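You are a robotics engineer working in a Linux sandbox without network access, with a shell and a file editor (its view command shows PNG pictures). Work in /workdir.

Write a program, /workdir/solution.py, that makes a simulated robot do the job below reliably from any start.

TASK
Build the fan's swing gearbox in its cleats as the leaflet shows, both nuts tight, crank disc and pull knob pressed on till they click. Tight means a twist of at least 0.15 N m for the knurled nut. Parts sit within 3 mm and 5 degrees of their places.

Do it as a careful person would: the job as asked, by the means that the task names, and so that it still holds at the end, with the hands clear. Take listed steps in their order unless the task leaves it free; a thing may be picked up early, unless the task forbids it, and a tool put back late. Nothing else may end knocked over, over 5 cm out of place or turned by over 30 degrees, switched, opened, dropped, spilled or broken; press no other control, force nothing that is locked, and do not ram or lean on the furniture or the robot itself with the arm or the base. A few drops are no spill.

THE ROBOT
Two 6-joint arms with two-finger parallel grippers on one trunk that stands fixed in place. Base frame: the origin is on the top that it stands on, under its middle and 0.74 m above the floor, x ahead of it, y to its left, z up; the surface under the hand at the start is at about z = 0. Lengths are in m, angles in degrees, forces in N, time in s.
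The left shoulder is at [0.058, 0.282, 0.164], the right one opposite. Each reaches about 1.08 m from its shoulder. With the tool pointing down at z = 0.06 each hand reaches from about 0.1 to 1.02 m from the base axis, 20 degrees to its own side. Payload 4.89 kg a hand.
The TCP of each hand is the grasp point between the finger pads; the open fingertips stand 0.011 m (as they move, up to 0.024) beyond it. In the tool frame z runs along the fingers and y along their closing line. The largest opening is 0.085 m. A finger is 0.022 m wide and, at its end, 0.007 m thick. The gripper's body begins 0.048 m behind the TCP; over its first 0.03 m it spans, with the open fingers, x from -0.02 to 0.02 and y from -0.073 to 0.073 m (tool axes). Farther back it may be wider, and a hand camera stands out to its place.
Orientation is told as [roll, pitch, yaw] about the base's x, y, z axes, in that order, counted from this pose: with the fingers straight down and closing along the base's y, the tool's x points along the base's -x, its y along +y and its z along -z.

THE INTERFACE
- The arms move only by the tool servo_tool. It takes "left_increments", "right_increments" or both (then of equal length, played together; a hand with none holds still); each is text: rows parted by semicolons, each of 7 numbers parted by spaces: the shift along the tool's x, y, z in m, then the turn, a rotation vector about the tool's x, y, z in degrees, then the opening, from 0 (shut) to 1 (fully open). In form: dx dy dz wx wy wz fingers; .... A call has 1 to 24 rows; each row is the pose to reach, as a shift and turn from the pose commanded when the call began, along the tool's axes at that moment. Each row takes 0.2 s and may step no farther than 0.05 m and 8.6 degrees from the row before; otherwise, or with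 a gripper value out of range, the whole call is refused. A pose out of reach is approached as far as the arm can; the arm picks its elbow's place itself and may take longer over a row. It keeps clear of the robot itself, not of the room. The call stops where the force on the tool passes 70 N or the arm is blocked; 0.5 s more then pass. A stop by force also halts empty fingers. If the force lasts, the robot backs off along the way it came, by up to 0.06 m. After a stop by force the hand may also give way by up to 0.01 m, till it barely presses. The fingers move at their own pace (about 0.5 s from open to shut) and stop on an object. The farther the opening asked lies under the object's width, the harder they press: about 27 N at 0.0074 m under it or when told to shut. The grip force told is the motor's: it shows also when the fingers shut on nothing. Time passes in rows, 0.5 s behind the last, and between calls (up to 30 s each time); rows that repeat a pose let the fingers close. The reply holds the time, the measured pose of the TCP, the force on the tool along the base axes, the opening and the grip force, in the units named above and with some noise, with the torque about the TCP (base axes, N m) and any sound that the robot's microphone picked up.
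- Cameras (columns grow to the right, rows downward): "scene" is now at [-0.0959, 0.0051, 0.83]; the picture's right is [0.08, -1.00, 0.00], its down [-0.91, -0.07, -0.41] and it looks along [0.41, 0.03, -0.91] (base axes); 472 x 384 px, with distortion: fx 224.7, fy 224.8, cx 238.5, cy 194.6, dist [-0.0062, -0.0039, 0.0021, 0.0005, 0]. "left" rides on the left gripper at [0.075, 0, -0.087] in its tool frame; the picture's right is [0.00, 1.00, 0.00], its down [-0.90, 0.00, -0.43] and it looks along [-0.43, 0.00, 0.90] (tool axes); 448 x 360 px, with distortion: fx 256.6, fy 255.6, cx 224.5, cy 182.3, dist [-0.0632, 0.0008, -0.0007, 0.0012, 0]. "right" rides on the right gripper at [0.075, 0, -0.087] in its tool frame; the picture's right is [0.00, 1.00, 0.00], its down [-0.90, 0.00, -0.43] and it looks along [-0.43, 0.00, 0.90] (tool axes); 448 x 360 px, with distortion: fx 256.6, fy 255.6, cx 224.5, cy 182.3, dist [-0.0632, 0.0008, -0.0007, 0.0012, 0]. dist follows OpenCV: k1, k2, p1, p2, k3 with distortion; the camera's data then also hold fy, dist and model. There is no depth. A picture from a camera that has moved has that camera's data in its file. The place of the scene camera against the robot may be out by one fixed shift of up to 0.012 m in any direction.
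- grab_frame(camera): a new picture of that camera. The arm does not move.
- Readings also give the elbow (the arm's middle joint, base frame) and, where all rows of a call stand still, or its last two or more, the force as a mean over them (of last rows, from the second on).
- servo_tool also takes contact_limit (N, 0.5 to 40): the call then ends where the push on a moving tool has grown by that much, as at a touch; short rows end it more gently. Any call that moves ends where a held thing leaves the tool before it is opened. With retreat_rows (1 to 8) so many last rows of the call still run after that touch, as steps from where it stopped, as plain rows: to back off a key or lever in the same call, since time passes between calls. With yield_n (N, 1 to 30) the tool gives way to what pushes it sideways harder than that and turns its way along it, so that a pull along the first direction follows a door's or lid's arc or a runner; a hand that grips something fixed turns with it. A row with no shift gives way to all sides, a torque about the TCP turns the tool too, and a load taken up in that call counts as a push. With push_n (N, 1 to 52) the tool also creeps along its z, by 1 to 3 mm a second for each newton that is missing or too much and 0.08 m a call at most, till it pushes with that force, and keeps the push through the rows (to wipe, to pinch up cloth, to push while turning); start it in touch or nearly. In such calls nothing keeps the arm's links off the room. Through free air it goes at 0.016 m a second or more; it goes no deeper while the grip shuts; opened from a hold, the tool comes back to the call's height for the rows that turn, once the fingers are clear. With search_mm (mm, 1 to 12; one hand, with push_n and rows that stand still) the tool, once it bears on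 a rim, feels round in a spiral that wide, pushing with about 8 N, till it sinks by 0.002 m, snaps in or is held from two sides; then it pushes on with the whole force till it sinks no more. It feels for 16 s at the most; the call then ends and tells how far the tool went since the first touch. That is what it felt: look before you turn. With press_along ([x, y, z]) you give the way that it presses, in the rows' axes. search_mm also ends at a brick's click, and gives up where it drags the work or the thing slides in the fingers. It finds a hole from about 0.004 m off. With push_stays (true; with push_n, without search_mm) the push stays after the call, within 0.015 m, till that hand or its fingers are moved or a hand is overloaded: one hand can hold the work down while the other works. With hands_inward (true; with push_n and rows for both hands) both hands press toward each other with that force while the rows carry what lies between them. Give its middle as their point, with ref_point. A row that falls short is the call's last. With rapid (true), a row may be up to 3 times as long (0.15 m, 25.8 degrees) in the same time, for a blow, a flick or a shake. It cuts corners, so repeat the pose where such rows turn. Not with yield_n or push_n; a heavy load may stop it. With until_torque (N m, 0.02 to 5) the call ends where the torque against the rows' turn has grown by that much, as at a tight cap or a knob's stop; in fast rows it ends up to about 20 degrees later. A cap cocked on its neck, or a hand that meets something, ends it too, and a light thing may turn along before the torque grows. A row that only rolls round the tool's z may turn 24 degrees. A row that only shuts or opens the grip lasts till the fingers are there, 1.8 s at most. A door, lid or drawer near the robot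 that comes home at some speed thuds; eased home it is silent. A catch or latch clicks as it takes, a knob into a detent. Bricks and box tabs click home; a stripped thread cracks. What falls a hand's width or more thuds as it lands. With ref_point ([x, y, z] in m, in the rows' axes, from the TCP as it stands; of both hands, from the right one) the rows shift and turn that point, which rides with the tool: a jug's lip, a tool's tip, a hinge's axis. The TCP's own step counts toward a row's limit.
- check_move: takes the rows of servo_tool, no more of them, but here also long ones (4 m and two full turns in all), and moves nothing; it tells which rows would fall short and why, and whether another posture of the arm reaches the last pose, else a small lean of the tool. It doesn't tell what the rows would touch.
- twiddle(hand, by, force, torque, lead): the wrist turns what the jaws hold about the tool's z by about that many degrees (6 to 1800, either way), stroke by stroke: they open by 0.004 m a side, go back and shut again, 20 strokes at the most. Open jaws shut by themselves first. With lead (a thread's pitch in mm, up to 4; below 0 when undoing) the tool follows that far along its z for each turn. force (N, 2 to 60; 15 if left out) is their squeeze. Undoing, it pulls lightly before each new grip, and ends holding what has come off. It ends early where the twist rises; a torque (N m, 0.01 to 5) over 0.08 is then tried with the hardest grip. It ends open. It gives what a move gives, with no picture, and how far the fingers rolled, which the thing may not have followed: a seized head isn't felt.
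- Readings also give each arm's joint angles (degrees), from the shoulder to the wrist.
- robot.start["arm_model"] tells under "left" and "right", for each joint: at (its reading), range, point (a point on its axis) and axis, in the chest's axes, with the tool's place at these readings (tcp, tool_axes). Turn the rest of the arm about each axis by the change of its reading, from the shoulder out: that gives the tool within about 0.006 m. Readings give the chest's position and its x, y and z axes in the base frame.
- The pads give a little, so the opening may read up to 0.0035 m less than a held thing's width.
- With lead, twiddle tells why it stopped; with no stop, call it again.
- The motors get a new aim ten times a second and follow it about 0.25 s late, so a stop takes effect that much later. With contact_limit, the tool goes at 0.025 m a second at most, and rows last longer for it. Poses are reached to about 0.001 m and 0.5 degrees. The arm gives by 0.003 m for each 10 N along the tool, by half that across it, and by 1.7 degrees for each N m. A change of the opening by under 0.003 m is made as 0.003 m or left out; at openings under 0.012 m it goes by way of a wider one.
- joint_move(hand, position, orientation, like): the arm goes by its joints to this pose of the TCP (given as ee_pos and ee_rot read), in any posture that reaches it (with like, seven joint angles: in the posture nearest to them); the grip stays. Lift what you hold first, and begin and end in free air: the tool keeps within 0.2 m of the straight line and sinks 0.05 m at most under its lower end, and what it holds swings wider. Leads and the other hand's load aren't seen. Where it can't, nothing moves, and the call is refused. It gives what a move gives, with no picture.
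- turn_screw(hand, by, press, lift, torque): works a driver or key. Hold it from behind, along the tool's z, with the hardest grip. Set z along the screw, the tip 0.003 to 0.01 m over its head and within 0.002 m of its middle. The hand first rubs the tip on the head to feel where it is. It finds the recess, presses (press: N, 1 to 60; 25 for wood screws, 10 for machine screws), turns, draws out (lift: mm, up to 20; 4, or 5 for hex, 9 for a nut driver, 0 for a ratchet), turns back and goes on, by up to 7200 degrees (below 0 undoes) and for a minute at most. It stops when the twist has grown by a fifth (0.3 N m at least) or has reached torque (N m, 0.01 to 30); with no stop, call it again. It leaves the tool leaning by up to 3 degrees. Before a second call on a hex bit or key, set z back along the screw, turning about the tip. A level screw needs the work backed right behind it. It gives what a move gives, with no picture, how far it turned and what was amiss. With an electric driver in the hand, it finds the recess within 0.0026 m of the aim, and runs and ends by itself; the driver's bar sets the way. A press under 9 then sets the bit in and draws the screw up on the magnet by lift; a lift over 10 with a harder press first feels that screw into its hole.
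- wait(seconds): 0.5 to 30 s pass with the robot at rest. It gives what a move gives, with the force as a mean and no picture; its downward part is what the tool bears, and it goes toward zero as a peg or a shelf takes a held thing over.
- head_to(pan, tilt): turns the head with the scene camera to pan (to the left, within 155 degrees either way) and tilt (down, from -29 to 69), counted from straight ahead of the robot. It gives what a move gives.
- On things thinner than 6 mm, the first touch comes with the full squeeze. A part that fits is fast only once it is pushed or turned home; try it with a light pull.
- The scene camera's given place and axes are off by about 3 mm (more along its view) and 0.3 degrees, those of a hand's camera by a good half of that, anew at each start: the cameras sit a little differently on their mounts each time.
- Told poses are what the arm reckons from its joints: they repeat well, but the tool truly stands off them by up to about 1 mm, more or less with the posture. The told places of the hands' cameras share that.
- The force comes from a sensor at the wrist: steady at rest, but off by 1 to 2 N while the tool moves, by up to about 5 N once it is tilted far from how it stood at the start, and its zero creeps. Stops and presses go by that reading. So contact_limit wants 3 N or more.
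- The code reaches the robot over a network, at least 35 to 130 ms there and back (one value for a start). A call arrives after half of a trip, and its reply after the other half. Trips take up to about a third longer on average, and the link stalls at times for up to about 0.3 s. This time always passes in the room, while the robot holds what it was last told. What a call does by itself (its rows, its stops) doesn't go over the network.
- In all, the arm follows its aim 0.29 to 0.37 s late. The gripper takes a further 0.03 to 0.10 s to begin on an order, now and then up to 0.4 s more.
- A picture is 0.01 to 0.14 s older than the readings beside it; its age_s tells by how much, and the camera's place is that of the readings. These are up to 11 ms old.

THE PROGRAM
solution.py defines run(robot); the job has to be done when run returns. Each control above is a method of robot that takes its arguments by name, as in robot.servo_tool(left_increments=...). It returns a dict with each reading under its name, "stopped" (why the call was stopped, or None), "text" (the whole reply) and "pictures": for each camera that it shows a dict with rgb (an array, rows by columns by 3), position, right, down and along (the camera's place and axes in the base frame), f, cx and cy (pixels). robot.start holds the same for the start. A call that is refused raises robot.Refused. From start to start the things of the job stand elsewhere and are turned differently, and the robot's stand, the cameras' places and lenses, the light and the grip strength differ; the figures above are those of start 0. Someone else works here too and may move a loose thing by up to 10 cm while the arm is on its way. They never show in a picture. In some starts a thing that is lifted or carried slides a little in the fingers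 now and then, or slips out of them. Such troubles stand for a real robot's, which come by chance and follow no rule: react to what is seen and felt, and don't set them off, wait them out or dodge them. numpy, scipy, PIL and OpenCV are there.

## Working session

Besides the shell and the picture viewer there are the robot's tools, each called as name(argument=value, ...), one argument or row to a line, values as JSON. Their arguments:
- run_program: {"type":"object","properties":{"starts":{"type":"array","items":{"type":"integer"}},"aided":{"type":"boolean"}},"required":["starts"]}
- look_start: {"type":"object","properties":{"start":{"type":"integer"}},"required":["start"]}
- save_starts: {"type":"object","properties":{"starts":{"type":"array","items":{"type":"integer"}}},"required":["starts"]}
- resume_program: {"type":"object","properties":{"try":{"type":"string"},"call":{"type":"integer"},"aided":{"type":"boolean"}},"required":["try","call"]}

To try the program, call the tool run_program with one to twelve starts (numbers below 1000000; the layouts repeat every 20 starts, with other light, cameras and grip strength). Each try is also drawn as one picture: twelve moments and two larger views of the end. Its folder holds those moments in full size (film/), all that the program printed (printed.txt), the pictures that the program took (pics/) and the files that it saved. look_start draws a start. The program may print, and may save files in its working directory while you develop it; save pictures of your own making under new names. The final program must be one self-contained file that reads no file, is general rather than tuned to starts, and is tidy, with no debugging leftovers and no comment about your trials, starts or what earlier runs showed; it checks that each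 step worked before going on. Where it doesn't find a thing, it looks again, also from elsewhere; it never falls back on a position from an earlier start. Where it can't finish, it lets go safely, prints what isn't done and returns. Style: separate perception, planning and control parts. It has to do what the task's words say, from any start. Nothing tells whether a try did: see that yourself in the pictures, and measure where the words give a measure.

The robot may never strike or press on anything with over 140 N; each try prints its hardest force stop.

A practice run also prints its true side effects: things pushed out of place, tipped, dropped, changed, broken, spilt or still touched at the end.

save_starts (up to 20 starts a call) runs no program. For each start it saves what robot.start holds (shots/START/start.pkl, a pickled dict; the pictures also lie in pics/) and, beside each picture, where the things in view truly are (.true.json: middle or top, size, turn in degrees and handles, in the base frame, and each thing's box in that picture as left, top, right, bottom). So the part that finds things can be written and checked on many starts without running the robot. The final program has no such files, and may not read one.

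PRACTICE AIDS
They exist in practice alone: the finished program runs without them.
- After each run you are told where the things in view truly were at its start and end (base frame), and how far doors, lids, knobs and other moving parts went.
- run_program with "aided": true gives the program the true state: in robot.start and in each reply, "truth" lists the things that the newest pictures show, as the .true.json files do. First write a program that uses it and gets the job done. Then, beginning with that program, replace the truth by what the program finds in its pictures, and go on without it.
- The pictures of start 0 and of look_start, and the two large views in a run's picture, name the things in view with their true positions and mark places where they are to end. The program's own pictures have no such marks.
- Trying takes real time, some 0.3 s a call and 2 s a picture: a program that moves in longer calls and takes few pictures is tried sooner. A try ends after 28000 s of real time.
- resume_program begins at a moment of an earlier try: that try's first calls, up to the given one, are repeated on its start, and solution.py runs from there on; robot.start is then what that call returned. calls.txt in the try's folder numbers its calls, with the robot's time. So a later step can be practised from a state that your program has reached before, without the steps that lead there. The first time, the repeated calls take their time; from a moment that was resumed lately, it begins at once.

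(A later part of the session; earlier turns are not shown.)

resume_program(
  try="runs/009_start0",
  call=99,
  aided=true,
)

```text
start 0: the program ran to its end; ended at 207 s after 53 calls; force stops 0; side effects: crank gear is still touched; picture: runs/010_start0/film.png
truly, at the start (base frame, m): worm shaft middle [0.227, 0.085, 0.039], turned -90.0 degrees; bearing block middle [0.207, 0.15, 0.03], turned -90.0 degrees; bearing block middle [0.262, 0.15, 0.03], turned -90.0 degrees; large crank gear middle [0.322, 0.09, 0.047], turned -90.0 degrees; worm wheel middle [0.217, 0.22, 0.032], turned -90.0 degrees; clutch ring middle [0.287, 0.22, 0.028], turned -90.0 degrees; gearbox cover middle [0.317, -0.185, 0.039], turned -90.0 degrees; knurled nut middle [0.207, -0.285, 0.031], turned -90.0 degrees; knurled nut middle [0.267, -0.285, 0.031], turned -90.0 degrees; crank disc middle [0.217, -0.16, 0.035], turned -90.0 degrees; pull knob middle [0.217, -0.22, 0.04], turned -90.0 degrees; leaflet middle [0.599, -0.051, 0.133], turned -91.0 degrees; blue job board middle [0.327, -0.035, 0.02], turned -90.0 degrees; gear case middle [0.242, -0.035, 0.05], turned -90.0 degrees; blue work shorts middle [0.49, -0.547, 0.004], its own corners (two of the hem, then the upper outer ends) [[0.254, -0.363, 0.002], [0.253, -0.374, 0.008], [0.731, -0.492, 0.007], [0.731, -0.488, -0.002]], the middle of its top edge [0.73, -0.687, 0.0], 53% lying open
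truly, at the end (base frame, m): worm shaft middle [0.243, -0.003, 0.044], turned -90.0 degrees; bearing block middle [0.223, -0.003, 0.053], turned -90.0 degrees; bearing block middle [0.261, -0.003, 0.053], turned -90.0 degrees; large crank gear middle [0.242, -0.052, 0.072], turned -91.0 degrees; worm wheel middle [0.217, 0.22, 0.032], turned -90.0 degrees; gearbox cover middle [0.317, -0.185, 0.039], turned -90.0 degrees; knurled nut middle [0.207, -0.285, 0.031], turned -90.0 degrees; knurled nut middle [0.267, -0.285, 0.031], turned -90.0 degrees; crank disc middle [0.217, -0.16, 0.035], turned -90.0 degrees; pull knob middle [0.217, -0.22, 0.04], turned -90.0 degrees; gear case middle [0.242, -0.035, 0.05], turned -90.0 degrees; blue job board middle [0.327, -0.035, 0.02], turned -90.0 degrees; leaflet middle [0.599, -0.051, 0.133], turned -91.0 degrees; blue work shorts middle [0.49, -0.547, 0.004], its own corners (two of the hem, then the upper outer ends) [[0.254, -0.363, 0.002], [0.253, -0.374, 0.008], [0.731, -0.492, 0.007], [0.731, -0.488, -0.002]], the middle of its top edge [0.73, -0.687, 0.0], 53% lying open
   fine err [ 0.  -0.2  0. ] [0.9, -0.2, 0.2]
left -0.4 t 139.1 [242.7 -53.9  73.6] [0.9, -0.2, 0.2] w 14.1 g 26.9 F [0.7 0.7 2. ] T [-0.08  0.1   0.01]
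==== yield (0, -1)
   fine err [ 0.1  0.3 -0.3] [0.9, -0.2, 0.2]
left -0.3 t 147.2 [242.9 -53.5  73.7] [0.9, -0.2, 0.2] w 14.1 g 26.7 F [0.4 1.1 2.6] T [-0.13  0.1   0.  ]
==== search (0, -1)
   fine err [ 0.3  0.1 -0.4] [1.4, -0.2, 0.2]
   >> ['the left tool went since the first touch: [-0.0012, -0.0008, 0.0]', 'stopped in row 2 (left hand): it sank and bears again, or is held from two sides; the commanded pose is now the measured one']
left -0.4 t 158.4 [241.8 -54.4  73.6] [2.0, -0.7, 0.2] w 14.1 g 27.1 F [1.1 1.8 1.4] T [ 0.    0.06 -0.01]
    truth large crank gear [0.241, -0.054, 0.053] yaw -90.0 tilt 1 [0.03, 0.076] {}
==== plain (1.3, 1)
   fine err [ 0.2 -0.2 -0.5] [1.9, -0.7, 0.2]
   >> ['stopped in row 10 (left hand): contact']
left 15.6 t 164.7 [244.1 -52.1  89.6] [1.9, -0.7, 0.2] w 14.1 g 27.1 F [0.5 0.  1.5] T [-0.02  0.06  0.01]
==== yield (1.3, 1)
   fine err [0.1 0.6 0.2] [1.9, -0.7, 0.2]
   >> ['stopped in row 12 (left hand): contact']
left 15.4 t 170.6 [244.2 -50.8  89.4] [1.7, -0.6, 0.2] w 14.1 g 26.8 F [ 0.3 -0.1  0.7] T [0.   0.04 0.  ]
==== search (1.3, 1)
   fine err [0.5 0.5 0. ] [1.7, -0.7, 0.2]
   >> ['the left tool went since the first touch: [-0.0015, -0.0013, -0.0156]', 'stopped in row 2 (left hand): it sank and bears again, or is held from two sides; the commanded pose is now the measured one']
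left -0.5 t 178.8 [242.9 -52.6  73.5] [1.0, -0.5, 0.2] w 14.1 g 26.3 F [-0.1  0.1  1.7] T [-0.1   0.09  0.  ]
    truth large crank gear [0.242, -0.052, 0.053] yaw -90.0 tilt 3 [0.029, 0.077] {}
==== plain (2, 0)
   fine err [ 0.5 -0.6  0.1] [1.0, -0.5, 0.2]
left 2.6 t 187.0 [244.6 -53.3  76.6] [1.1, -0.5, 0.2] w 14.1 g 27.3 F [-1.6  2.4  8.8] T [0.08 0.13 0.  ]
==== yield (2, 0)
   fine err [-0.3 -0.7 -0.2] [1.0, -0.5, 0.2]
left 2.4 t 195.0 [244.5 -53.4  76.4] [1.1, -0.6, 0.2] w 14.1 g 26.5 F [-1.1  2.8  8.8] T [ 0.    0.08 -0.01]
==== search (2, 0)
   fine err [ 0.3  0.1 -0.1] [0.9, -0.5, 0.2]
   >> ['the left tool went since the first touch: [-0.0024, 0.0009, -0.0101]', 'stopped in row 2 (left hand): it sank and bears again, or is held from two sides; the commanded pose is now the measured one']
left -1.1 t 205.2 [242.1 -52.3  72.9] [0.8, -1.0, 0.2] w 14.1 g 27.2 F [1.3 0.3 1.1] T [-0.05  0.18 -0.01]
    truth large crank gear [0.242, -0.052, 0.053] yaw -91.0 tilt 1 [0.03, 0.075] {}
```

```bash
cd /workdir; r=$(ls -d runs/* | tail -1); echo $r; cat $r/printed.txt | tr -s ' ' | cut -c1-330 | head -40
```

```text
runs/010_start0
==== plain (0.7, 0)
 fine err [ 0.3 0.1 -0.1] [0.0, 0.0, 0.1]
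left -0.3 t 111.6 [243.4 -52.3 73.7] [0.0, 0.0, 0.1] w 14.1 g 26.8 F [0. 0.7 3.1] T [-0.04 0.09 -0.01]
==== yield (0.7, 0)
 fine err [0.2 0.3 0.2] [0.0, 0.0, 0.1]
left -0.1 t 119.7 [243.5 -52.5 73.9] [0.0, 0.0, 0.1] w 14.1 g 26.8 F [0.4 0.4 3.6] T [ 0.02 0.13 -0.01]
==== search (0.7, 0)
 fine err [ 0.3 0.4 -0.6] [0.0, 0.0, 0.1]
 >> ['the left tool went since the first touch: [-0.0009, -0.0016, 0.0]', 'stopped in row 2 (left hand): it sank and bears again, or is held from two sides; the commanded pose is now the measured one']
left -0.3 t 130.9 [242.6 -54.1 73.7] [1.0, -0.2, 0.2] w 14.1 g 27.1 F [0.9 2.3 1.4] T [-0.05 0.12 0. ]
 truth large crank gear [0.242, -0.054, 0.053] yaw -90.0 tilt 1 [0.03, 0.076] {}
==== plain (0, -1)
 fine err [ 0. -0.2 0. ] [0.9, -0.2, 0.2]
left -0.4 t 139.1 [242.7 -53.9 73.6] [0.9, -0.2, 0.2] w 14.1 g 26.9 F [0.7 0.7 2. ] T [-0.08 0.1 0.01]
==== yield (0, -1)
 fine err [ 0.1 0.3 -0.3] [0.9, -0.2, 0.2]
left -0.3 t 147.2 [242.9 -53.5 73.7] [0.9, -0.2, 0.2] w 14.1 g 26.7 F [0.4 1.1 2.6] T [-0.13 0.1 0. ]
==== search (0, -1)
 fine err [ 0.3 0.1 -0.4] [1.4, -0.2, 0.2]
 >> ['the left tool went since the first touch: [-0.0012, -0.0008, 0.0]', 'stopped in row 2 (left hand): it sank and bears again, or is held from two sides; the commanded pose is now the measured one']
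left -0.4 t 158.4 [241.8 -54.4 73.6] [2.0, -0.7, 0.2] w 14.1 g 27.1 F [1.1 1.8 1.4] T [ 0. 0.06 -0.01]
 truth large crank gear [0.241, -0.054, 0.053] yaw -90.0 tilt 1 [0.03, 0.076] {}
==== plain (1.3, 1)
 fine err [ 0.2 -0.2 -0.5] [1.9, -0.7, 0.2]
 >> ['stopped in row 10 (left hand): contact']
left 15.6 t 164.7 [244.1 -52.1 89.6] [1.9, -0.7, 0.2] w 14.1 g 27.1 F [0.5 0. 1.5] T [-0.02 0.06 0.01]
==== yield (1.3, 1)
 fine err [0.1 0.6 0.2] [1.9, -0.7, 0.2]
 >> ['stopped in row 12 (left hand): contact']
left 15.4 t 170.6 [244.2 -50.8 89.4] [1.7, -0.6, 0.2] w 14.1 g 26.8 F [ 0.3 -0.1 0.7] T [0. 0.04 0. ]
==== search (1.3, 1)
 fine err [0.5 0.5 0. ] [1.7, -0.7, 0.2]
 >> ['the left tool went since the first touch: [-0.0015, -0.0013, -0.0156]', 'stopped in row 2 (left hand): it sank and bears again, or is held from two sides; the commanded pose is now the measured one']
left -0.5 t 178.8 [242.9 -52.6 73.5] [1.0, -0.5, 0.2] w 14.1 g 26.3 F [-0.1 0.1 1.7] T [-0.1 0.09 0. ]
 truth large crank gear [0.242, -0.052, 0.053] yaw -90.0 tilt 3 [0.029, 0.077] {}
==== plain (2, 0)
 fine err [ 0.5 -0.6 0.1] [1.0, -0.5, 0.2]
left 2.6 t 187.0 [244.6 -53.3 76.6] [1.1, -0.5, 0.2] w 14.1 g 27.3 F [-1.6 2.4 8.8] T [0.08 0.13 0. ]
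==== yield (2, 0)
 fine err [-0.3 -0.7 -0.2] [1.0, -0.5, 0.2]
```

```bash
cd /workdir; ls; ls dev runs; cat dev/base.py dev/common.py dev/e5.py
```

```text
dev
pics
runs
shots
solution.py
start0
dev:
base.py
common.py
e1.py
e2.py
e3.py
e4.py
e5.py
e6.py
fitcase.py
fitparts.py
geo.py
mont.py

runs:
002_start1
003_start0
004_start0
005_start0
006_start0
007_start0
008_start0
009_start0
010_start0
import numpy as np, cv2, pickle, time
from scipy.spatial.transform import Rotation as Rot
np.set_printoptions(precision=2,suppress=True,linewidth=200)
DOWN = np.diag([-1.0, 1.0, -1.0])
def rpy(r=0,p=0,y=0):
    return Rot.from_euler('xyz',[r,p,y],degrees=True).as_matrix()@DOWN
CAM=np.array([75,0,-87.])
def tip(w): return 11+np.sqrt(57.15**2-(37-(85-w)/2)**2)-43.55
class Arm:
    def __init__(s,robot,side,open=None):
        s.r=robot; s.side=side; s.take(robot.start); s.open=min(85,s.w) if open is None else open; s.cp=s.p.copy(); s.cR=s.R
    def take(s,rep):
        s.last=rep; k=s.side
        s.p=np.array(rep[k+'_ee_pos'],float)*1000; s.R=rpy(*rep[k+'_ee_rot']); s.w=rep[k+'_gripper_width']*1000; s.F=np.array(rep[k+'_force']); s.T=np.array(rep[k+'_ft_torque']); s.g=rep[k+'_grip_force']
        extra=[l for l in rep['text'].split('\n') if not l.startswith(('t:','left_','right_','chest','head','left joints','right joints'))]
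        if extra: print('   >>',[e.replace('the force on the tool changed by as much as was asked; the commanded pose now lies on the row\'s line, as far along as the tool got','contact') for e in extra])
        return rep
    def rows(s,poses,**kw):
        txt=';'.join(' '.join('%.6f'%v for v in [*(s.cR.T@(p-s.cp)/1000),*Rot.from_matrix(s.cR.T@R).as_rotvec(degrees=True),o/85]) for p,R,o in poses)
        s.open=poses[-1][2]; p0=s.cp.copy(); R0=s.cR
        rep=s.take(s.r.servo_tool(**{s.side+'_increments':txt},**kw))
        s.cp,s.cR=np.array(poses[-1][0],float),poses[-1][1]
        if rep['stopped']:
            if 'line' in rep['stopped']:
                d=s.cp-p0; d/=max(1e-9,np.linalg.norm(d)); s.cp=p0+d*(d@(s.p-p0))
                if not np.allclose(R0,s.cR): s.cR=s.R
            else: s.cp,s.cR=s.p.copy(),s.R
        if 'push_n' in kw: s.cp[2]=s.p[2]
        return rep
    def go(s,p=None,R=None,o=None,step=40,hold=0,**kw):
        p=s.cp if p is None else np.array(p,float); R=s.cR if R is None else R; o=s.open if o is None else o
        while True:
            rv=Rot.from_matrix(s.cR.T@R).as_rotvec()
            n=max(1,int(np.ceil(max(np.linalg.norm(p-s.cp)/step,np.degrees(np.linalg.norm(rv))/8)-1e-6)))
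            P=[(s.cp+(p-s.cp)*k/n,s.cR@Rot.from_rotvec(rv*k/n).as_matrix(),o) for k in range(1,n+1)]
            P+=[P[-1]]*hold
            rep=s.rows(P[:24],**kw)
            if rep['stopped'] or n<=24: return rep
    def fine(s,p,R=None,o=None):
        p=np.array(p,float); s.go(p,R,o,hold=1)
        d=s.p+np.round(p-s.p)-p
        if abs(s.p-s.cp).max()>0.8: print('   drift',s.p-s.cp); s.cp=s.p.copy()
        s.go(s.p+np.round(p-s.p),hold=1); print('   fine err',s.p-p,s.last[s.side+'_ee_rot'])
    def by(s,d,**kw): return s.go(s.cp+d,**kw)
    def grip(s,o): return s.go(o=o)
    def say(s,tag): print(tag,'t',s.last['t'],s.p,s.last[s.side+'_ee_rot'],'w %.1f'%s.w,'g',s.g,'F',s.F,'T',s.T)
    def aim(s,target,dist,R,**kw):
        along=R@np.array([-0.43,0,0.903])
        return s.go(np.array(target)-along*dist-R@CAM,R,**kw)
    def shot(s,name):
        rep=s.r.grab_frame(camera=s.side)
        pic=rep['pictures'][s.side]
        pickle.dump({'pic':pic,'pos':s.last[s.side+'_ee_pos'],'rot':s.last[s.side+'_ee_rot'],'truth':rep.get('truth'),'w':s.last[s.side+'_gripper_width']},open(name+'.pkl','wb'))
        s.truth=rep.get('truth') or []
        return pic
    def tr(s,name):
        for t in s.truth:
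            if name in t['name']: print('    truth',t['name'],t['centre'],'yaw',t['yaw'],'tilt',t['tilt'],t['foot_top_z'],{k:v for k,v in t.items() if k not in('name','centre','yaw','tilt','foot_top_z','size','box')})
C=np.array([242.5,-34.7,24]); OFF=np.array([0.25,0.45,0]); TIP=23.7
def cw(x,y,z): return C+[y,-x,z]
def pick(A,name,xy,ztip,yaw,o,tipo=TIP):
    p=np.array([*xy,24+ztip+tipo])+OFF
    A.go([*A.cp[:2],max(A.cp[2],125)]); A.go([*p[:2],125],rpy(0,0,yaw),o)
    A.go(p+[0,0,25]); A.fine(p); A.shot(name+'_pre'); A.tr(name)
    A.grip(0); A.say('gripped'); off=np.array([*xy,24])+OFF-A.p
    A.by([0,0,10],step=4); A.go([*A.cp[:2],130],hold=1); A.say('lifted'); A.shot(name+'_up'); A.tr(name)
    off=A.cR.T@off; off[1]=0; print('   in hand',off)
    return off
def place(A,name,off,seat,yaw,free,o,tests=()):
    R=rpy(0,0,yaw); p=seat-R@off
    A.go([*p[:2],max(A.cp[2],p[2]+free+5)],R)
    for d in [*tests,(0,0)]:
        A.fine(p+[*d,free])
        A.by([0,0,-free-1.5],step=1,contact_limit=6); A.say('  in %s depth left %.1f'%(d,A.p[2]-p[2])); A.shot(name+'_in'); A.tr(name)
        if d!=(0,0): A.go([*A.cp[:2],p[2]+free],step=5); A.say('  out')
    A.grip(o); A.say('open'); A.by([0,0,10],step=4); A.go([*A.cp[:2],125],hold=1); A.shot(name+'_done'); A.tr(name); A.tr('case')
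C=np.array([242.5,-34.7,24]); OFF=np.array([0.25,0.45,0]); TIP=23.7
def cw(x,y,z): return C+[y,-x,z]
def pick(A,name,xy,ztip,yaw,o,tipo=TIP):
    p=np.array([*xy,24+ztip+tipo])+OFF
    A.go([*A.cp[:2],max(A.cp[2],125)]); A.go([*p[:2],125],rpy(0,0,yaw),o)
    A.go(p+[0,0,25]); A.fine(p); A.shot(name+'_pre'); A.tr(name)
    A.grip(0); A.say('gripped'); off=np.array([*xy,24])+OFF-A.p
    A.by([0,0,10],step=4); A.go([*A.cp[:2],130],hold=1); A.say('lifted'); A.shot(name+'_up'); A.tr(name)
    off=A.cR.T@off; off[1]=0; print('   in hand',off)
    return off
def place(A,name,off,seat,yaw,free,o,tests=()):
    R=rpy(0,0,yaw); p=seat-R@off
    A.go([*p[:2],max(A.cp[2],p[2]+free+5)],R)
    for d in [*tests,(0,0)]:
        A.fine(p+[*d,free])
        A.by([0,0,-free-1.5],step=1,contact_limit=6); A.say('  in %s depth left %.1f'%(d,A.p[2]-p[2])); A.shot(name+'_in'); A.tr(name)
        if d!=(0,0): A.go([*A.cp[:2],p[2]+free],step=5); A.say('  out')
    A.grip(o); A.say('open'); A.by([0,0,10],step=4); A.go([*A.cp[:2],125],hold=1); A.shot(name+'_done'); A.tr(name); A.tr('case')
def run(robot):
    L=Arm(robot,'left'); Rr=Arm(robot,'right')
    Rr.go([450,-280,300]); L.go([400,200,280]); L.go([300,100,200],rpy())
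    off=pick(L,'worm shaft',(227,85),12,0,24)
    place(L,'worm shaft',off,cw(-31.5,0,20-15.3),0,13,17,[(0,1),(0,-1)])
    off=pick(L,'block',(262,150),4,0,34)
    place(L,'block',off,cw(-31.5,19,23),0,9,27,[(0,1),(1,0),(-1,-1),(2,0)])
    off=pick(L,'block',(207,150),4,0,34)
    place(L,'block',off,cw(-31.5,-19,23),0,9,27)
    off=pick(L,'crank gear',(322,90),20,0,26)
    place(L,'crank gear',off,cw(18,0,4.5),0,20,19,[(0,1),(1,1),(2,0)])
    off=pick(L,'spindle',(327,160),36,90,18)
    place(L,'spindle',off,cw(-10,0,4.5),90,13,13,[(0,1),(1,0)])
```

```bash
cd /workdir; cat dev/geo.py dev/fitcase.py dev/fitparts.py dev/mont.py
```

```text
import numpy as np, cv2, pickle
from scipy.spatial.transform import Rotation as Rot
DOWN = np.diag([-1.0, 1.0, -1.0])
def rpy(r=0,p=0,y=0): return Rot.from_euler('xyz',[r,p,y],degrees=True).as_matrix()@DOWN
def rz(a): return Rot.from_euler('z',a,degrees=True).as_matrix()
class Cam:
    def __init__(s,d):
        p=d['pic']; s.rgb=p['rgb']; s.pos=np.array(p['position'])*1000
        A=np.array([p['right'],p['down'],p['along']]).T; s.R=Rot.from_matrix(A).as_matrix()
        s.pos0,s.R0=s.pos.copy(),s.R.copy()
        s.f=np.array([p['f'],p['fy']]); s.c=np.array([p['cx'],p['cy']]); s.dist=np.array(p['dist'],float)
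        s.tp=np.array(d['pos'])*1000; s.tR=rpy(*d['rot']); s.w=d['w']*1000
    def corr(s,x):
        s.pos=s.pos0+s.R0@x[:3]; s.R=s.R0@Rot.from_rotvec(np.radians(x[3:6])).as_matrix(); return s
    def proj(s,P):
        q=(np.asarray(P,float)-s.pos)@s.R; x=q[...,0]/q[...,2]; y=q[...,1]/q[...,2]
        k1,k2,p1,p2,k3=s.dist; r2=x*x+y*y; g=1+r2*(k1+r2*(k2+r2*k3))
        return np.stack([x*g+2*p1*x*y+p2*(r2+2*x*x),y*g+p1*(r2+2*y*y)+2*p2*x*y],-1)*s.f+s.c
    def ray(s,uv):
        K=np.array([[s.f[0],0,s.c[0]],[0,s.f[1],s.c[1]],[0,0,1]])
        n=cv2.undistortPoints(np.asarray(uv,float).reshape(-1,1,2),K,s.dist).reshape(-1,2)
        return np.c_[n,np.ones(len(n))]@s.R.T
def load(f): return Cam(pickle.load(open(f,'rb')))
def rect(cam,o,ex,ey,w,h,res):
    xs=np.arange(-w,w,res); ys=np.arange(h,-h,-res)
    P=np.array(o)+xs[None,:,None]*np.array(ex)+ys[:,None,None]*np.array(ey)
    uv=cam.proj(P).astype(np.float32)
    return cv2.remap(cam.rgb,uv[...,0],uv[...,1],cv2.INTER_CUBIC)

# ---- parametric solids for measuring (dev only)
from scipy.ndimage import map_coordinates
def box(x0,x1,y0,y1,z0,z1,tag='',edges='tbv'):
    return ('prism',np.array([[x0,y0],[x1,y0],[x1,y1],[x0,y1]],float),z0,z1,tag,edges)
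def prism(poly,z0,z1,tag='',edges='tbv'): return ('prism',np.array(poly,float),z0,z1,tag,edges)
def cyl(x,y,r,z0,z1,tag='',edges='tbv'): return ('cyl',np.array([x,y,r],float),z0,z1,tag,edges)
def samples(model,eye,counts=None,sp=1.5):
    P=[];T=[];C=[];I=[]; k=0
    def n_(L):
        nonlocal k
        n=counts[k] if counts else max(1,int(L/sp)); k+=1; C.append(n); return n
    def line(a,b,i):
        a=np.array(a);b=np.array(b);L=np.linalg.norm(b-a); n=n_(L-1.5)
        t=(np.arange(n)+.5)/n; m=min(.75/L,.3); t=m+t*(1-2*m)
        P.append(a+t[:,None]*(b-a)); T.append(np.tile((b-a)/L,(n,1))); I.append(np.full(n,i))
    for i,(kind,g,z0,z1,tag,ed) in enumerate(model):
        zs=[z for z,e in((z1,'t'),(z0,'b')) if e in ed]
        if kind=='prism':
            for a,b in zip(g,np.roll(g,-1,0)):
                for z in zs: line([*a,z],[*b,z],i)
                if 'v' in ed: line([*a,z0],[*a,z1],i)
        else:
            for z in zs:
                n=n_(max(2*np.pi*g[2],12*sp)); a=np.arange(n)*2*np.pi/n
                P.append(np.c_[g[0]+g[2]*np.cos(a),g[1]+g[2]*np.sin(a),np.full(n,z)]); T.append(np.c_[-np.sin(a),np.cos(a),0*a]); I.append(np.full(n,i))
            if 'v' in ed:
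                d=eye[:2]-g[:2]; D=np.linalg.norm(d); a0=np.arctan2(d[1],d[0]); da=np.arccos(min(1,g[2]/D))
                for a in(a0-da,a0+da):
                    q=g[:2]+g[2]*np.array([np.cos(a),np.sin(a)]); line([*q,z0],[*q,z1],i)
    return np.vstack(P),np.vstack(T),np.concatenate(I),C
def hidden(model,eye,P,eps=0.15):
    d=eye-P; d/=np.linalg.norm(d,axis=1)[:,None]; H=np.zeros(len(P),bool)
    with np.errstate(all='ignore'):
      for kind,g,z0,z1,tag,ed in model:
        if z1-z0<2*eps: continue
        a=(z0+eps-P[:,2])/d[:,2]; b=(z1-eps-P[:,2])/d[:,2]; lo=np.maximum(np.minimum(a,b),0); hi=np.maximum(a,b)
        if kind=='prism':
            e=np.roll(g,-1,0)-g; n=np.c_[e[:,1],-e[:,0]]; n/=np.linalg.norm(n,axis=1)[:,None]
            s=P[:,:2]@n.T-(n*g).sum(1)+eps; v=d[:,:2]@n.T; t=-s/v
            lo=np.maximum(lo,np.where(v<0,t,-1e9).max(1)); hi=np.minimum(hi,np.where(v>0,t,1e9).min(1))
        else:
            q=P[:,:2]-g[:2]; A=(d[:,:2]**2).sum(1); B=(q*d[:,:2]).sum(1); D=B*B-A*((q*q).sum(1)-(g[2]-eps)**2)
            sq=np.sqrt(np.maximum(D,0)); lo=np.maximum(lo,(-B-sq)/A); hi=np.where(D>0,np.minimum(hi,(-B+sq)/A),-1)
        H|=hi>lo
    return H
def finger_mask(cam):
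    g=cv2.GaussianBlur(cam.rgb,(0,0),1).astype(int)
    m=np.zeros(g.shape[:2],np.uint8)
    if cam.w>80:
        for poly in([(0,285),(60,285),(90,240),(105,215),(136,215),(138,260),(112,322),(100,360),(0,360)],):
            p=np.array(poly); cv2.fillPoly(m,[p],1); p=p.copy(); p[:,0]=447-p[:,0]; cv2.fillPoly(m,[p],1)
    m[342:]=1
    return cv2.dilate(m,np.ones((7,7)))>0
def search(cam,uv,n,rng):
    if not hasattr(cam,'im'): cam.im=cam.rgb.astype(np.float32)
    t=np.arange(-rng-.75,rng+.76,.25); tg=np.c_[-n[:,1],n[:,0]]
    prof=0
    for o in(-.7,0,.7):
        Q=(uv[:,None]+t[None,:,None]*n[:,None]+o*tg[:,None]).astype(np.float32)
        prof=prof+cv2.remap(cam.im,Q[...,0],Q[...,1],cv2.INTER_CUBIC)/3
    g=np.linalg.norm(prof[:,4:]-prof[:,:-4],axis=2); t=t[2:-2]
    pk=(g[:,1:-1]>=g[:,:-2])&(g[:,1:-1]>g[:,2:])
    sc=np.where(pk,np.sqrt(g[:,1:-1])*np.exp(-.5*(t[1:-1]/(rng*.6))**2),0); k=sc.argmax(1)+1; i=np.arange(len(uv))
    a,b,c=g[i,k-1],g[i,k],g[i,k+1]
    off=t[k]+.25*.5*(a-c)/np.minimum(a-2*b+c,-1e-6)
    ok=sc.max(1)>0
    return np.where(ok,off,0),np.where(ok,b,0)
from scipy.optimize import least_squares
def bundle(cams,build,par,free,setcam,rngs=(4,3,2,2,1.5,1.5),prior={},verbose=True):
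    """build(par)->list of (model,R,t)"""
    par=dict(par); p0=dict(par)
    for rng in rngs:
        obs=[]
        for ci,c in enumerate(cams):
            setcam(c,par,ci); fm=finger_mask(c)
            for oi,(model,R,t) in enumerate(build(par)):
                eye=R.T@(c.pos-t); P,T,I,C=samples(model,eye)
                uv=c.proj(P@R.T+t); tg=c.proj((P+.1*T)@R.T+t)-uv; L=np.linalg.norm(tg,axis=1); tg/=L[:,None]; n=np.c_[-tg[:,1],tg[:,0]]
                ok=~hidden(model,eye,P)&(uv>4).all(1)&(uv<[443,355]).all(1)&(L>.04)&((P@R.T+t-c.pos)@c.R[:,2]>20)
                ok[ok]&=~fm[uv[ok,1].astype(int),uv[ok,0].astype(int)]
                if not ok.any(): continue
                off,g=search(c,uv[ok],n[ok],rng)
                obs.append((ci,oi,C,ok,uv[ok]+off[:,None]*n[ok],n[ok],np.clip((g-6)/20,0,1),I[ok]))
        def res(x):
            q=dict(par); q.update(zip(free,x)); B=build(q); out=[]
            for ci,oi,C,ok,tgt,n,w,I in obs:
                c=cams[ci]; setcam(c,q,ci); model,R,t=B[oi]
                P=samples(model,R.T@(c.pos-t),C)[0][ok]
                out.append(((c.proj(P@R.T+t)-tgt)*n).sum(1)*w)
            out.append([(q[k]-p0[k])*prior.get(k,0.05) for k in free])
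            return np.concatenate(out)
        s=least_squares(res,[par[k] for k in free],loss='soft_l1' if rng>2.5 else 'cauchy',f_scale=rng/6,max_nfev=6,diff_step=None)
        par.update(zip(free,s.x))
    for ci,c in enumerate(cams): setcam(c,par,ci)
    if verbose:
        r=s.fun[s.fun!=0]; print('n',len(r),'med',np.median(abs(r)).round(3),'cost',round(s.cost,1)); print({k:round(float(par[k]),2) for k in free})
    return par
def draw(c,objs,sc=5,pad=8,rot=True):
    pts=[]
    for model,R,t in objs:
        eye=R.T@(c.pos-t); P,T,I,C=samples(model,eye,sp=.6); pts.append(c.proj(P[~hidden(model,eye,P)]@R.T+t))
    uv=np.vstack(pts); lo=np.clip(uv.min(0)-pad,0,[440,350]).astype(int); hi=np.clip(uv.max(0)+pad,lo+5,[448,360]).astype(int)
    im=cv2.resize(c.rgb[lo[1]:hi[1],lo[0]:hi[0],::-1].copy(),None,fx=sc,fy=sc,interpolation=cv2.INTER_CUBIC)
    for u,v in((uv-lo+.5)*sc-.5): cv2.circle(im,(int(round(u)),int(round(v))),1,(0,255,0),-1)
    return im[::-1,::-1] if rot else im
def sheet(ims,W=1900):
    rows=[[]];w=0
    for i in ims:
        i=i[:,:W]
        if w+i.shape[1]>W: rows.append([]);w=0
        rows[-1].append(i);w+=i.shape[1]
    out=[]
    for r in rows:
        h=max(i.shape[0] for i in r); x=np.hstack([np.pad(i,((0,h-i.shape[0]),(0,0),(0,0))) for i in r]); out.append(np.pad(x,((0,0),(0,W-x.shape[1]),(0,0))))
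    return np.vstack(out)
import sys; sys.path.insert(0,'dev')
from geo import *
r='runs/004_start0/'
cams=[load(r+f'case{k}.pkl') for k in range(6)]
def casem(p):
    g=type('G',(),p); m=[]
    for s in(-1,1):
        m.append(box(-g.cl,g.cl,*sorted([s*g.cy0,s*g.cy1]),0,g.ch,edges='tv'))
        m.append(box(*sorted([s*g.cx0,s*g.cx1]),-g.cs,g.cs,0,g.ch,edges='tv'))
        m.append(box(g.rx0,g.rx1,*sorted([s*(29-g.rt),s*29]),g.pz,g.rz,edges='t'))
        m.append(cyl(s*g.colx,0,g.colr,g.pz,g.colz)); m.append(cyl(s*g.colx,0,g.str,g.colz,g.stz,edges='v'))
        for t in(-1,1):
            m.append(box(*sorted([g.wx+t*g.sl,g.wx+t*g.sw]),s*g.sy-g.st,s*g.sy+g.st,g.sz0,g.sz,edges='t'))
            m.append(cyl(g.wx+t*g.px,s*g.sy,g.pr,g.sz,g.pinz,edges='v'))
        m.append(box(g.wx-g.sw,g.wx+g.sw,s*g.sy-g.st,s*g.sy+g.st,g.pz,g.sz0,edges='bv'))
    m.append(box(g.rx0,g.rx0+g.rt,-26,26,g.pz,g.rz,edges='t')); m.append(box(g.rx1-g.rt,g.rx1,-26,26,g.pz,g.rz,edges='t'))
    m.append(prism([(64,-24),(64,24),(59,29),(-59,29),(-64,24),(-64,-24),(-59,-29),(59,-29)],0,g.pz,edges='t'))
    m+= [cyl(g.ax,0,g.ar,g.pz,g.az,edges='t'),cyl(g.ax,0,g.apr,g.az,g.apz,edges='v'),cyl(g.bx,0,g.br,g.pz,g.az,edges='t'),cyl(g.bx,0,g.bpr,g.az,g.bpz,edges='v')]
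    return m
dims=dict(cl=47.5,cy0=29.5,cy1=41.5,ch=9,cx0=64.5,cx1=76.5,cs=21,rx0=-46,rx1=46,rt=3,pz=3,rz=12,colx=55,colr=6.5,colz=39,str=2.5,stz=51,wx=-31,sl=3.5,sw=11.5,sy=19,st=4.5,sz0=17,sz=23,px=7.5,pr=1.5,pinz=29,ax=-9,ar=5,az=4,apr=2,apz=13,bx=18,br=7,bpr=3,bpz=20)
par=dict(dims,X=242,Y=-35,Z=24,A=-90,h0=0,h1=0,h2=0,h3=0,h4=0,h5=0)
def build(p): return [(casem(p),rz(p['A']),np.array([p['X'],p['Y'],p['Z']]))]
MR=Rot.from_euler('xyz',[-25.46,0,90],degrees=True).as_matrix()
for c in cams: c.pos0=c.tp+c.R0@MR.T@[75,0,-87]
def setcam(c,p,i): c.corr(np.array([p[f'h{k}'] for k in range(6)]))
pose=['X','Y','Z','A']+[f'h{k}' for k in range(6)]
if __name__=='__main__':
    par=bundle(cams,build,par,pose,setcam,rngs=(6,4,3))
    free=[k for k in pose if k!='Z']+[k for k in dims if k not in('stz','pinz','apz','bpz')]
    par['Z']=24; par=bundle(cams,build,par,free,setcam,prior={k:.5 for k in dims})
    pickle.dump(par,open('/tmp/par.pkl','wb'))
    cv2.imwrite('/tmp/a.png',sheet([draw(cams[k],build(par),sc=4) for k in(0,1,5,2,3,4)]))
    bundle(cams,build,par,pose,setcam,rngs=(2,1.5))

    bundle(cams,build,par,pose,setcam,rngs=(4,3,2,1.5))
import sys; sys.path.insert(0,'dev')
from fitcase import *
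cp=pickle.load(open('/tmp/par.pkl','rb'))
def L(*n):
    cs=[load(r+x+'.pkl') for x in n]
    for c in cs: c.pos0=c.tp+c.R0@MR.T@[75,0,-87]
    return cs
H={f'h{k}':cp[f'h{k}'] for k in range(6)}
ims=[]
def part(name,cs,mk,dims,xy,fixed=(),H=H,R=rz(-90),Z=24,show=(0,1),sc=7,extra=[]):
    par=dict(dims,X=xy[0],Y=xy[1],A=0,**H)
    b=lambda p:[(mk(type('G',(),p)),rz(p['A'])@R,np.array([p['X'],p['Y'],Z]))]
    print(name)
    par=bundle(cs,b,par,['X','Y']+extra,setcam,rngs=(4,3),verbose=False)
    par=bundle(cs,b,par,['X','Y']+extra+[k for k in dims if k not in fixed],setcam,rngs=(3,2,2,1.5,1.5),prior={k:.3 for k in dims})
    for k in show: 
        if name in('gear','spindle','wheel','nut','knob','disc','post'): ims.append(draw(cs[k],b(par),sc=5,pad=6))
part('post',cams,lambda g:[cyl(0,0,g.r,3.8,g.z,edges='t'),cyl(0,0,g.pr,g.z,g.pz,edges='v')],dict(r=5,z=4.5,pr=2,pz=13),(242.57,-34.74+10),show=(5,),fixed=('pz',))
part('block',L('worm1','worm2','gear0','gear1','gear2','wheel0','wheel1'),lambda g:[box(-g.a,g.a,-g.b,g.b,0,g.h,edges='tv'),cyl(-g.p,0,g.r,g.h,g.h,edges='t'),cyl(g.p,0,g.r,g.h,g.h,edges='t')],dict(a=11.5,b=5,h=11,p=7.5,r=2.3),(262,150),show=(1,4))
part('gear',L('worm1','worm2','gear0','gear1','gear2'),lambda g:[cyl(0,0,g.r,0,g.h,edges='t'),cyl(0,0,g.r1,g.h,g.z1),cyl(0,0,g.r2,g.z1,g.z2,edges='tv')],dict(r=20.5,h=5,r1=6.5,z1=33,r2=4,z2=45),(322,90),show=(1,4),sc=5)
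part('spindle',L('worm1','gear0','gear1','gear2','wheel1'),lambda g:[cyl(0,0,g.r,0,g.h,edges='tv'),cyl(0,0,g.r1,g.h,g.z1,edges='tv')],dict(r=6.5,h=10,r1=3,z1=52),(327,160),show=(3,4))
part('wheel',L('worm0','gear0','wheel0','wheel1','wheel2'),lambda g:[cyl(0,0,g.r,0,g.h,edges='tv'),cyl(0,0,g.r1,g.h,g.z1),cyl(0,0,g.r2,g.z1,g.z1,edges='t')],dict(r=14,h=9,r1=7,z1=15,r2=3),(217,220),show=(3,4),sc=6)
part('ring',L('worm0','gear0','gear1','wheel0','wheel1','wheel2'),lambda g:[cyl(0,0,g.r,0,g.h),cyl(0,0,g.r2,g.h,g.h,edges='t')],dict(r=10,h=8,r2=3),(287,220),show=(5,))
part('worm',L('worm0','worm1','worm2','case0','wheel0'),lambda g:[cyl(0,g.z,g.r,-g.l,g.l),cyl(0,g.z,g.r1,g.a,g.b,edges='v')],dict(z=15,r=3,l=36,r1=6,a=-12,b=12),(227,85),R=np.array([[0,0,1],[1,0,0],[0,1,0.]]),show=(2,),fixed=('a','b'))
def cradle(g): return [box(s*g.a,s*g.b,t*g.c-g.d,t*g.c+g.d,0,g.h,edges='tv') if s>0 else box(-g.b,-g.a,t*g.c-g.d,t*g.c+g.d,0,g.h,edges='tv') for s in(-1,1) for t in(-1,1)]
part('cradle',L('worm0','worm1','worm2','case0','wheel0'),cradle,dict(a=3.5,b=14,c=22,d=4,h=16),(227,85),show=(1,),sc=4)
# right arm
cs=L('cover0','cover1','cover2','knob0','knob1','knob2','knob3')
p=dict(cp,**{f'h{k}':0 for k in range(6)})
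p=bundle(cs,build,p,[k for k in pose if k!='Z'],setcam,rngs=(6,4,3,2,1.5)); HR={f'h{k}':p[f'h{k}'] for k in range(6)}
part('nut',cs,lambda g:[cyl(0,0,g.r,g.z0,g.h),cyl(0,0,g.r2,g.h,g.h,edges='t')],dict(r=11.3,z0=3,h=13,r2=2.6),(207,-285),H=HR,show=(4,5))
part('knob',cs,lambda g:[cyl(0,0,g.r,g.z0,g.h),cyl(0,0,g.r2,0,g.z0,edges='bv')],dict(r=9.5,z0=22,h=31,r2=5.5),(217,-220),H=HR,show=(2,5))
part('disc',cs,lambda g:[cyl(0,0,g.r,g.z0,g.h),cyl(0,0,g.r2,0,g.z0,edges='bv'),cyl(g.px,0,g.pr,g.h,22,edges='tv')],dict(r=15,z0=10,h=14,r2=7,px=9,pr=2.5),(217,-160),H=HR,show=(2,5))
def cover(g): return [prism([(g.a,-g.e),(g.a,g.e),(g.c,g.b),(-g.c,g.b),(-g.a,g.e),(-g.a,-g.e),(-g.c,-g.b),(g.c,-g.b)],g.z0,g.h,edges='t'),box(-g.c2,g.c2,-g.b,g.b,0,g.z0,edges='bv')]+[cyl(x,0,r_,g.h,g.h,edges='t') for x,r_ in((-g.sx,g.sr),(g.sx,g.sr),(g.ax,g.ar),(g.bx,g.br))]+[prism([(g.tx,g.ty),(g.tx+g.tw,g.ty1),(g.tx-g.tw,g.ty1)],g.h,g.h,edges='t')]
part('cover',L('cover0','cover1','cover2','knob2'),cover,dict(a=64,e=10,c=47,b=29,z0=27,h=30,c2=47,sx=55,sr=3,ax=-9.5,ar=3.3,bx=18,br=4.3,tx=-32,ty=-22,tw=5,ty1=-12),(410,-223),H=HR,R=rz(-82),show=(0,2),sc=3,extra=['A'])
cv2.imwrite('/tmp/a.png',sheet(ims))
import sys,pickle,cv2,numpy as np
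# mont.py out scale cols rot files...
out,sc,cols,rot=sys.argv[1],float(sys.argv[2]),int(sys.argv[3]),int(sys.argv[4])
ims=[]
for f in sys.argv[5:]:
    im=pickle.load(open(f,'rb'))['pic']['rgb'][...,::-1] if f.endswith('pkl') else cv2.imread(f)
    if rot: im=im[::-1,::-1]
    im=cv2.resize(np.ascontiguousarray(im),None,fx=sc,fy=sc,interpolation=cv2.INTER_CUBIC)
    cv2.putText(im,f.split('/')[-1][:-4],(4,16),0,0.55,(0,255,255),1); ims.append(im)
h=max(i.shape[0] for i in ims); w=max(i.shape[1] for i in ims)
ims=[np.pad(i,((0,h-i.shape[0]),(0,w-i.shape[1]),(0,0))) for i in ims]
while len(ims)%cols: ims.append(ims[0]*0)
cv2.imwrite(out,np.vstack([np.hstack(ims[r:r+cols]) for r in range(0,len(ims),cols)]))
```

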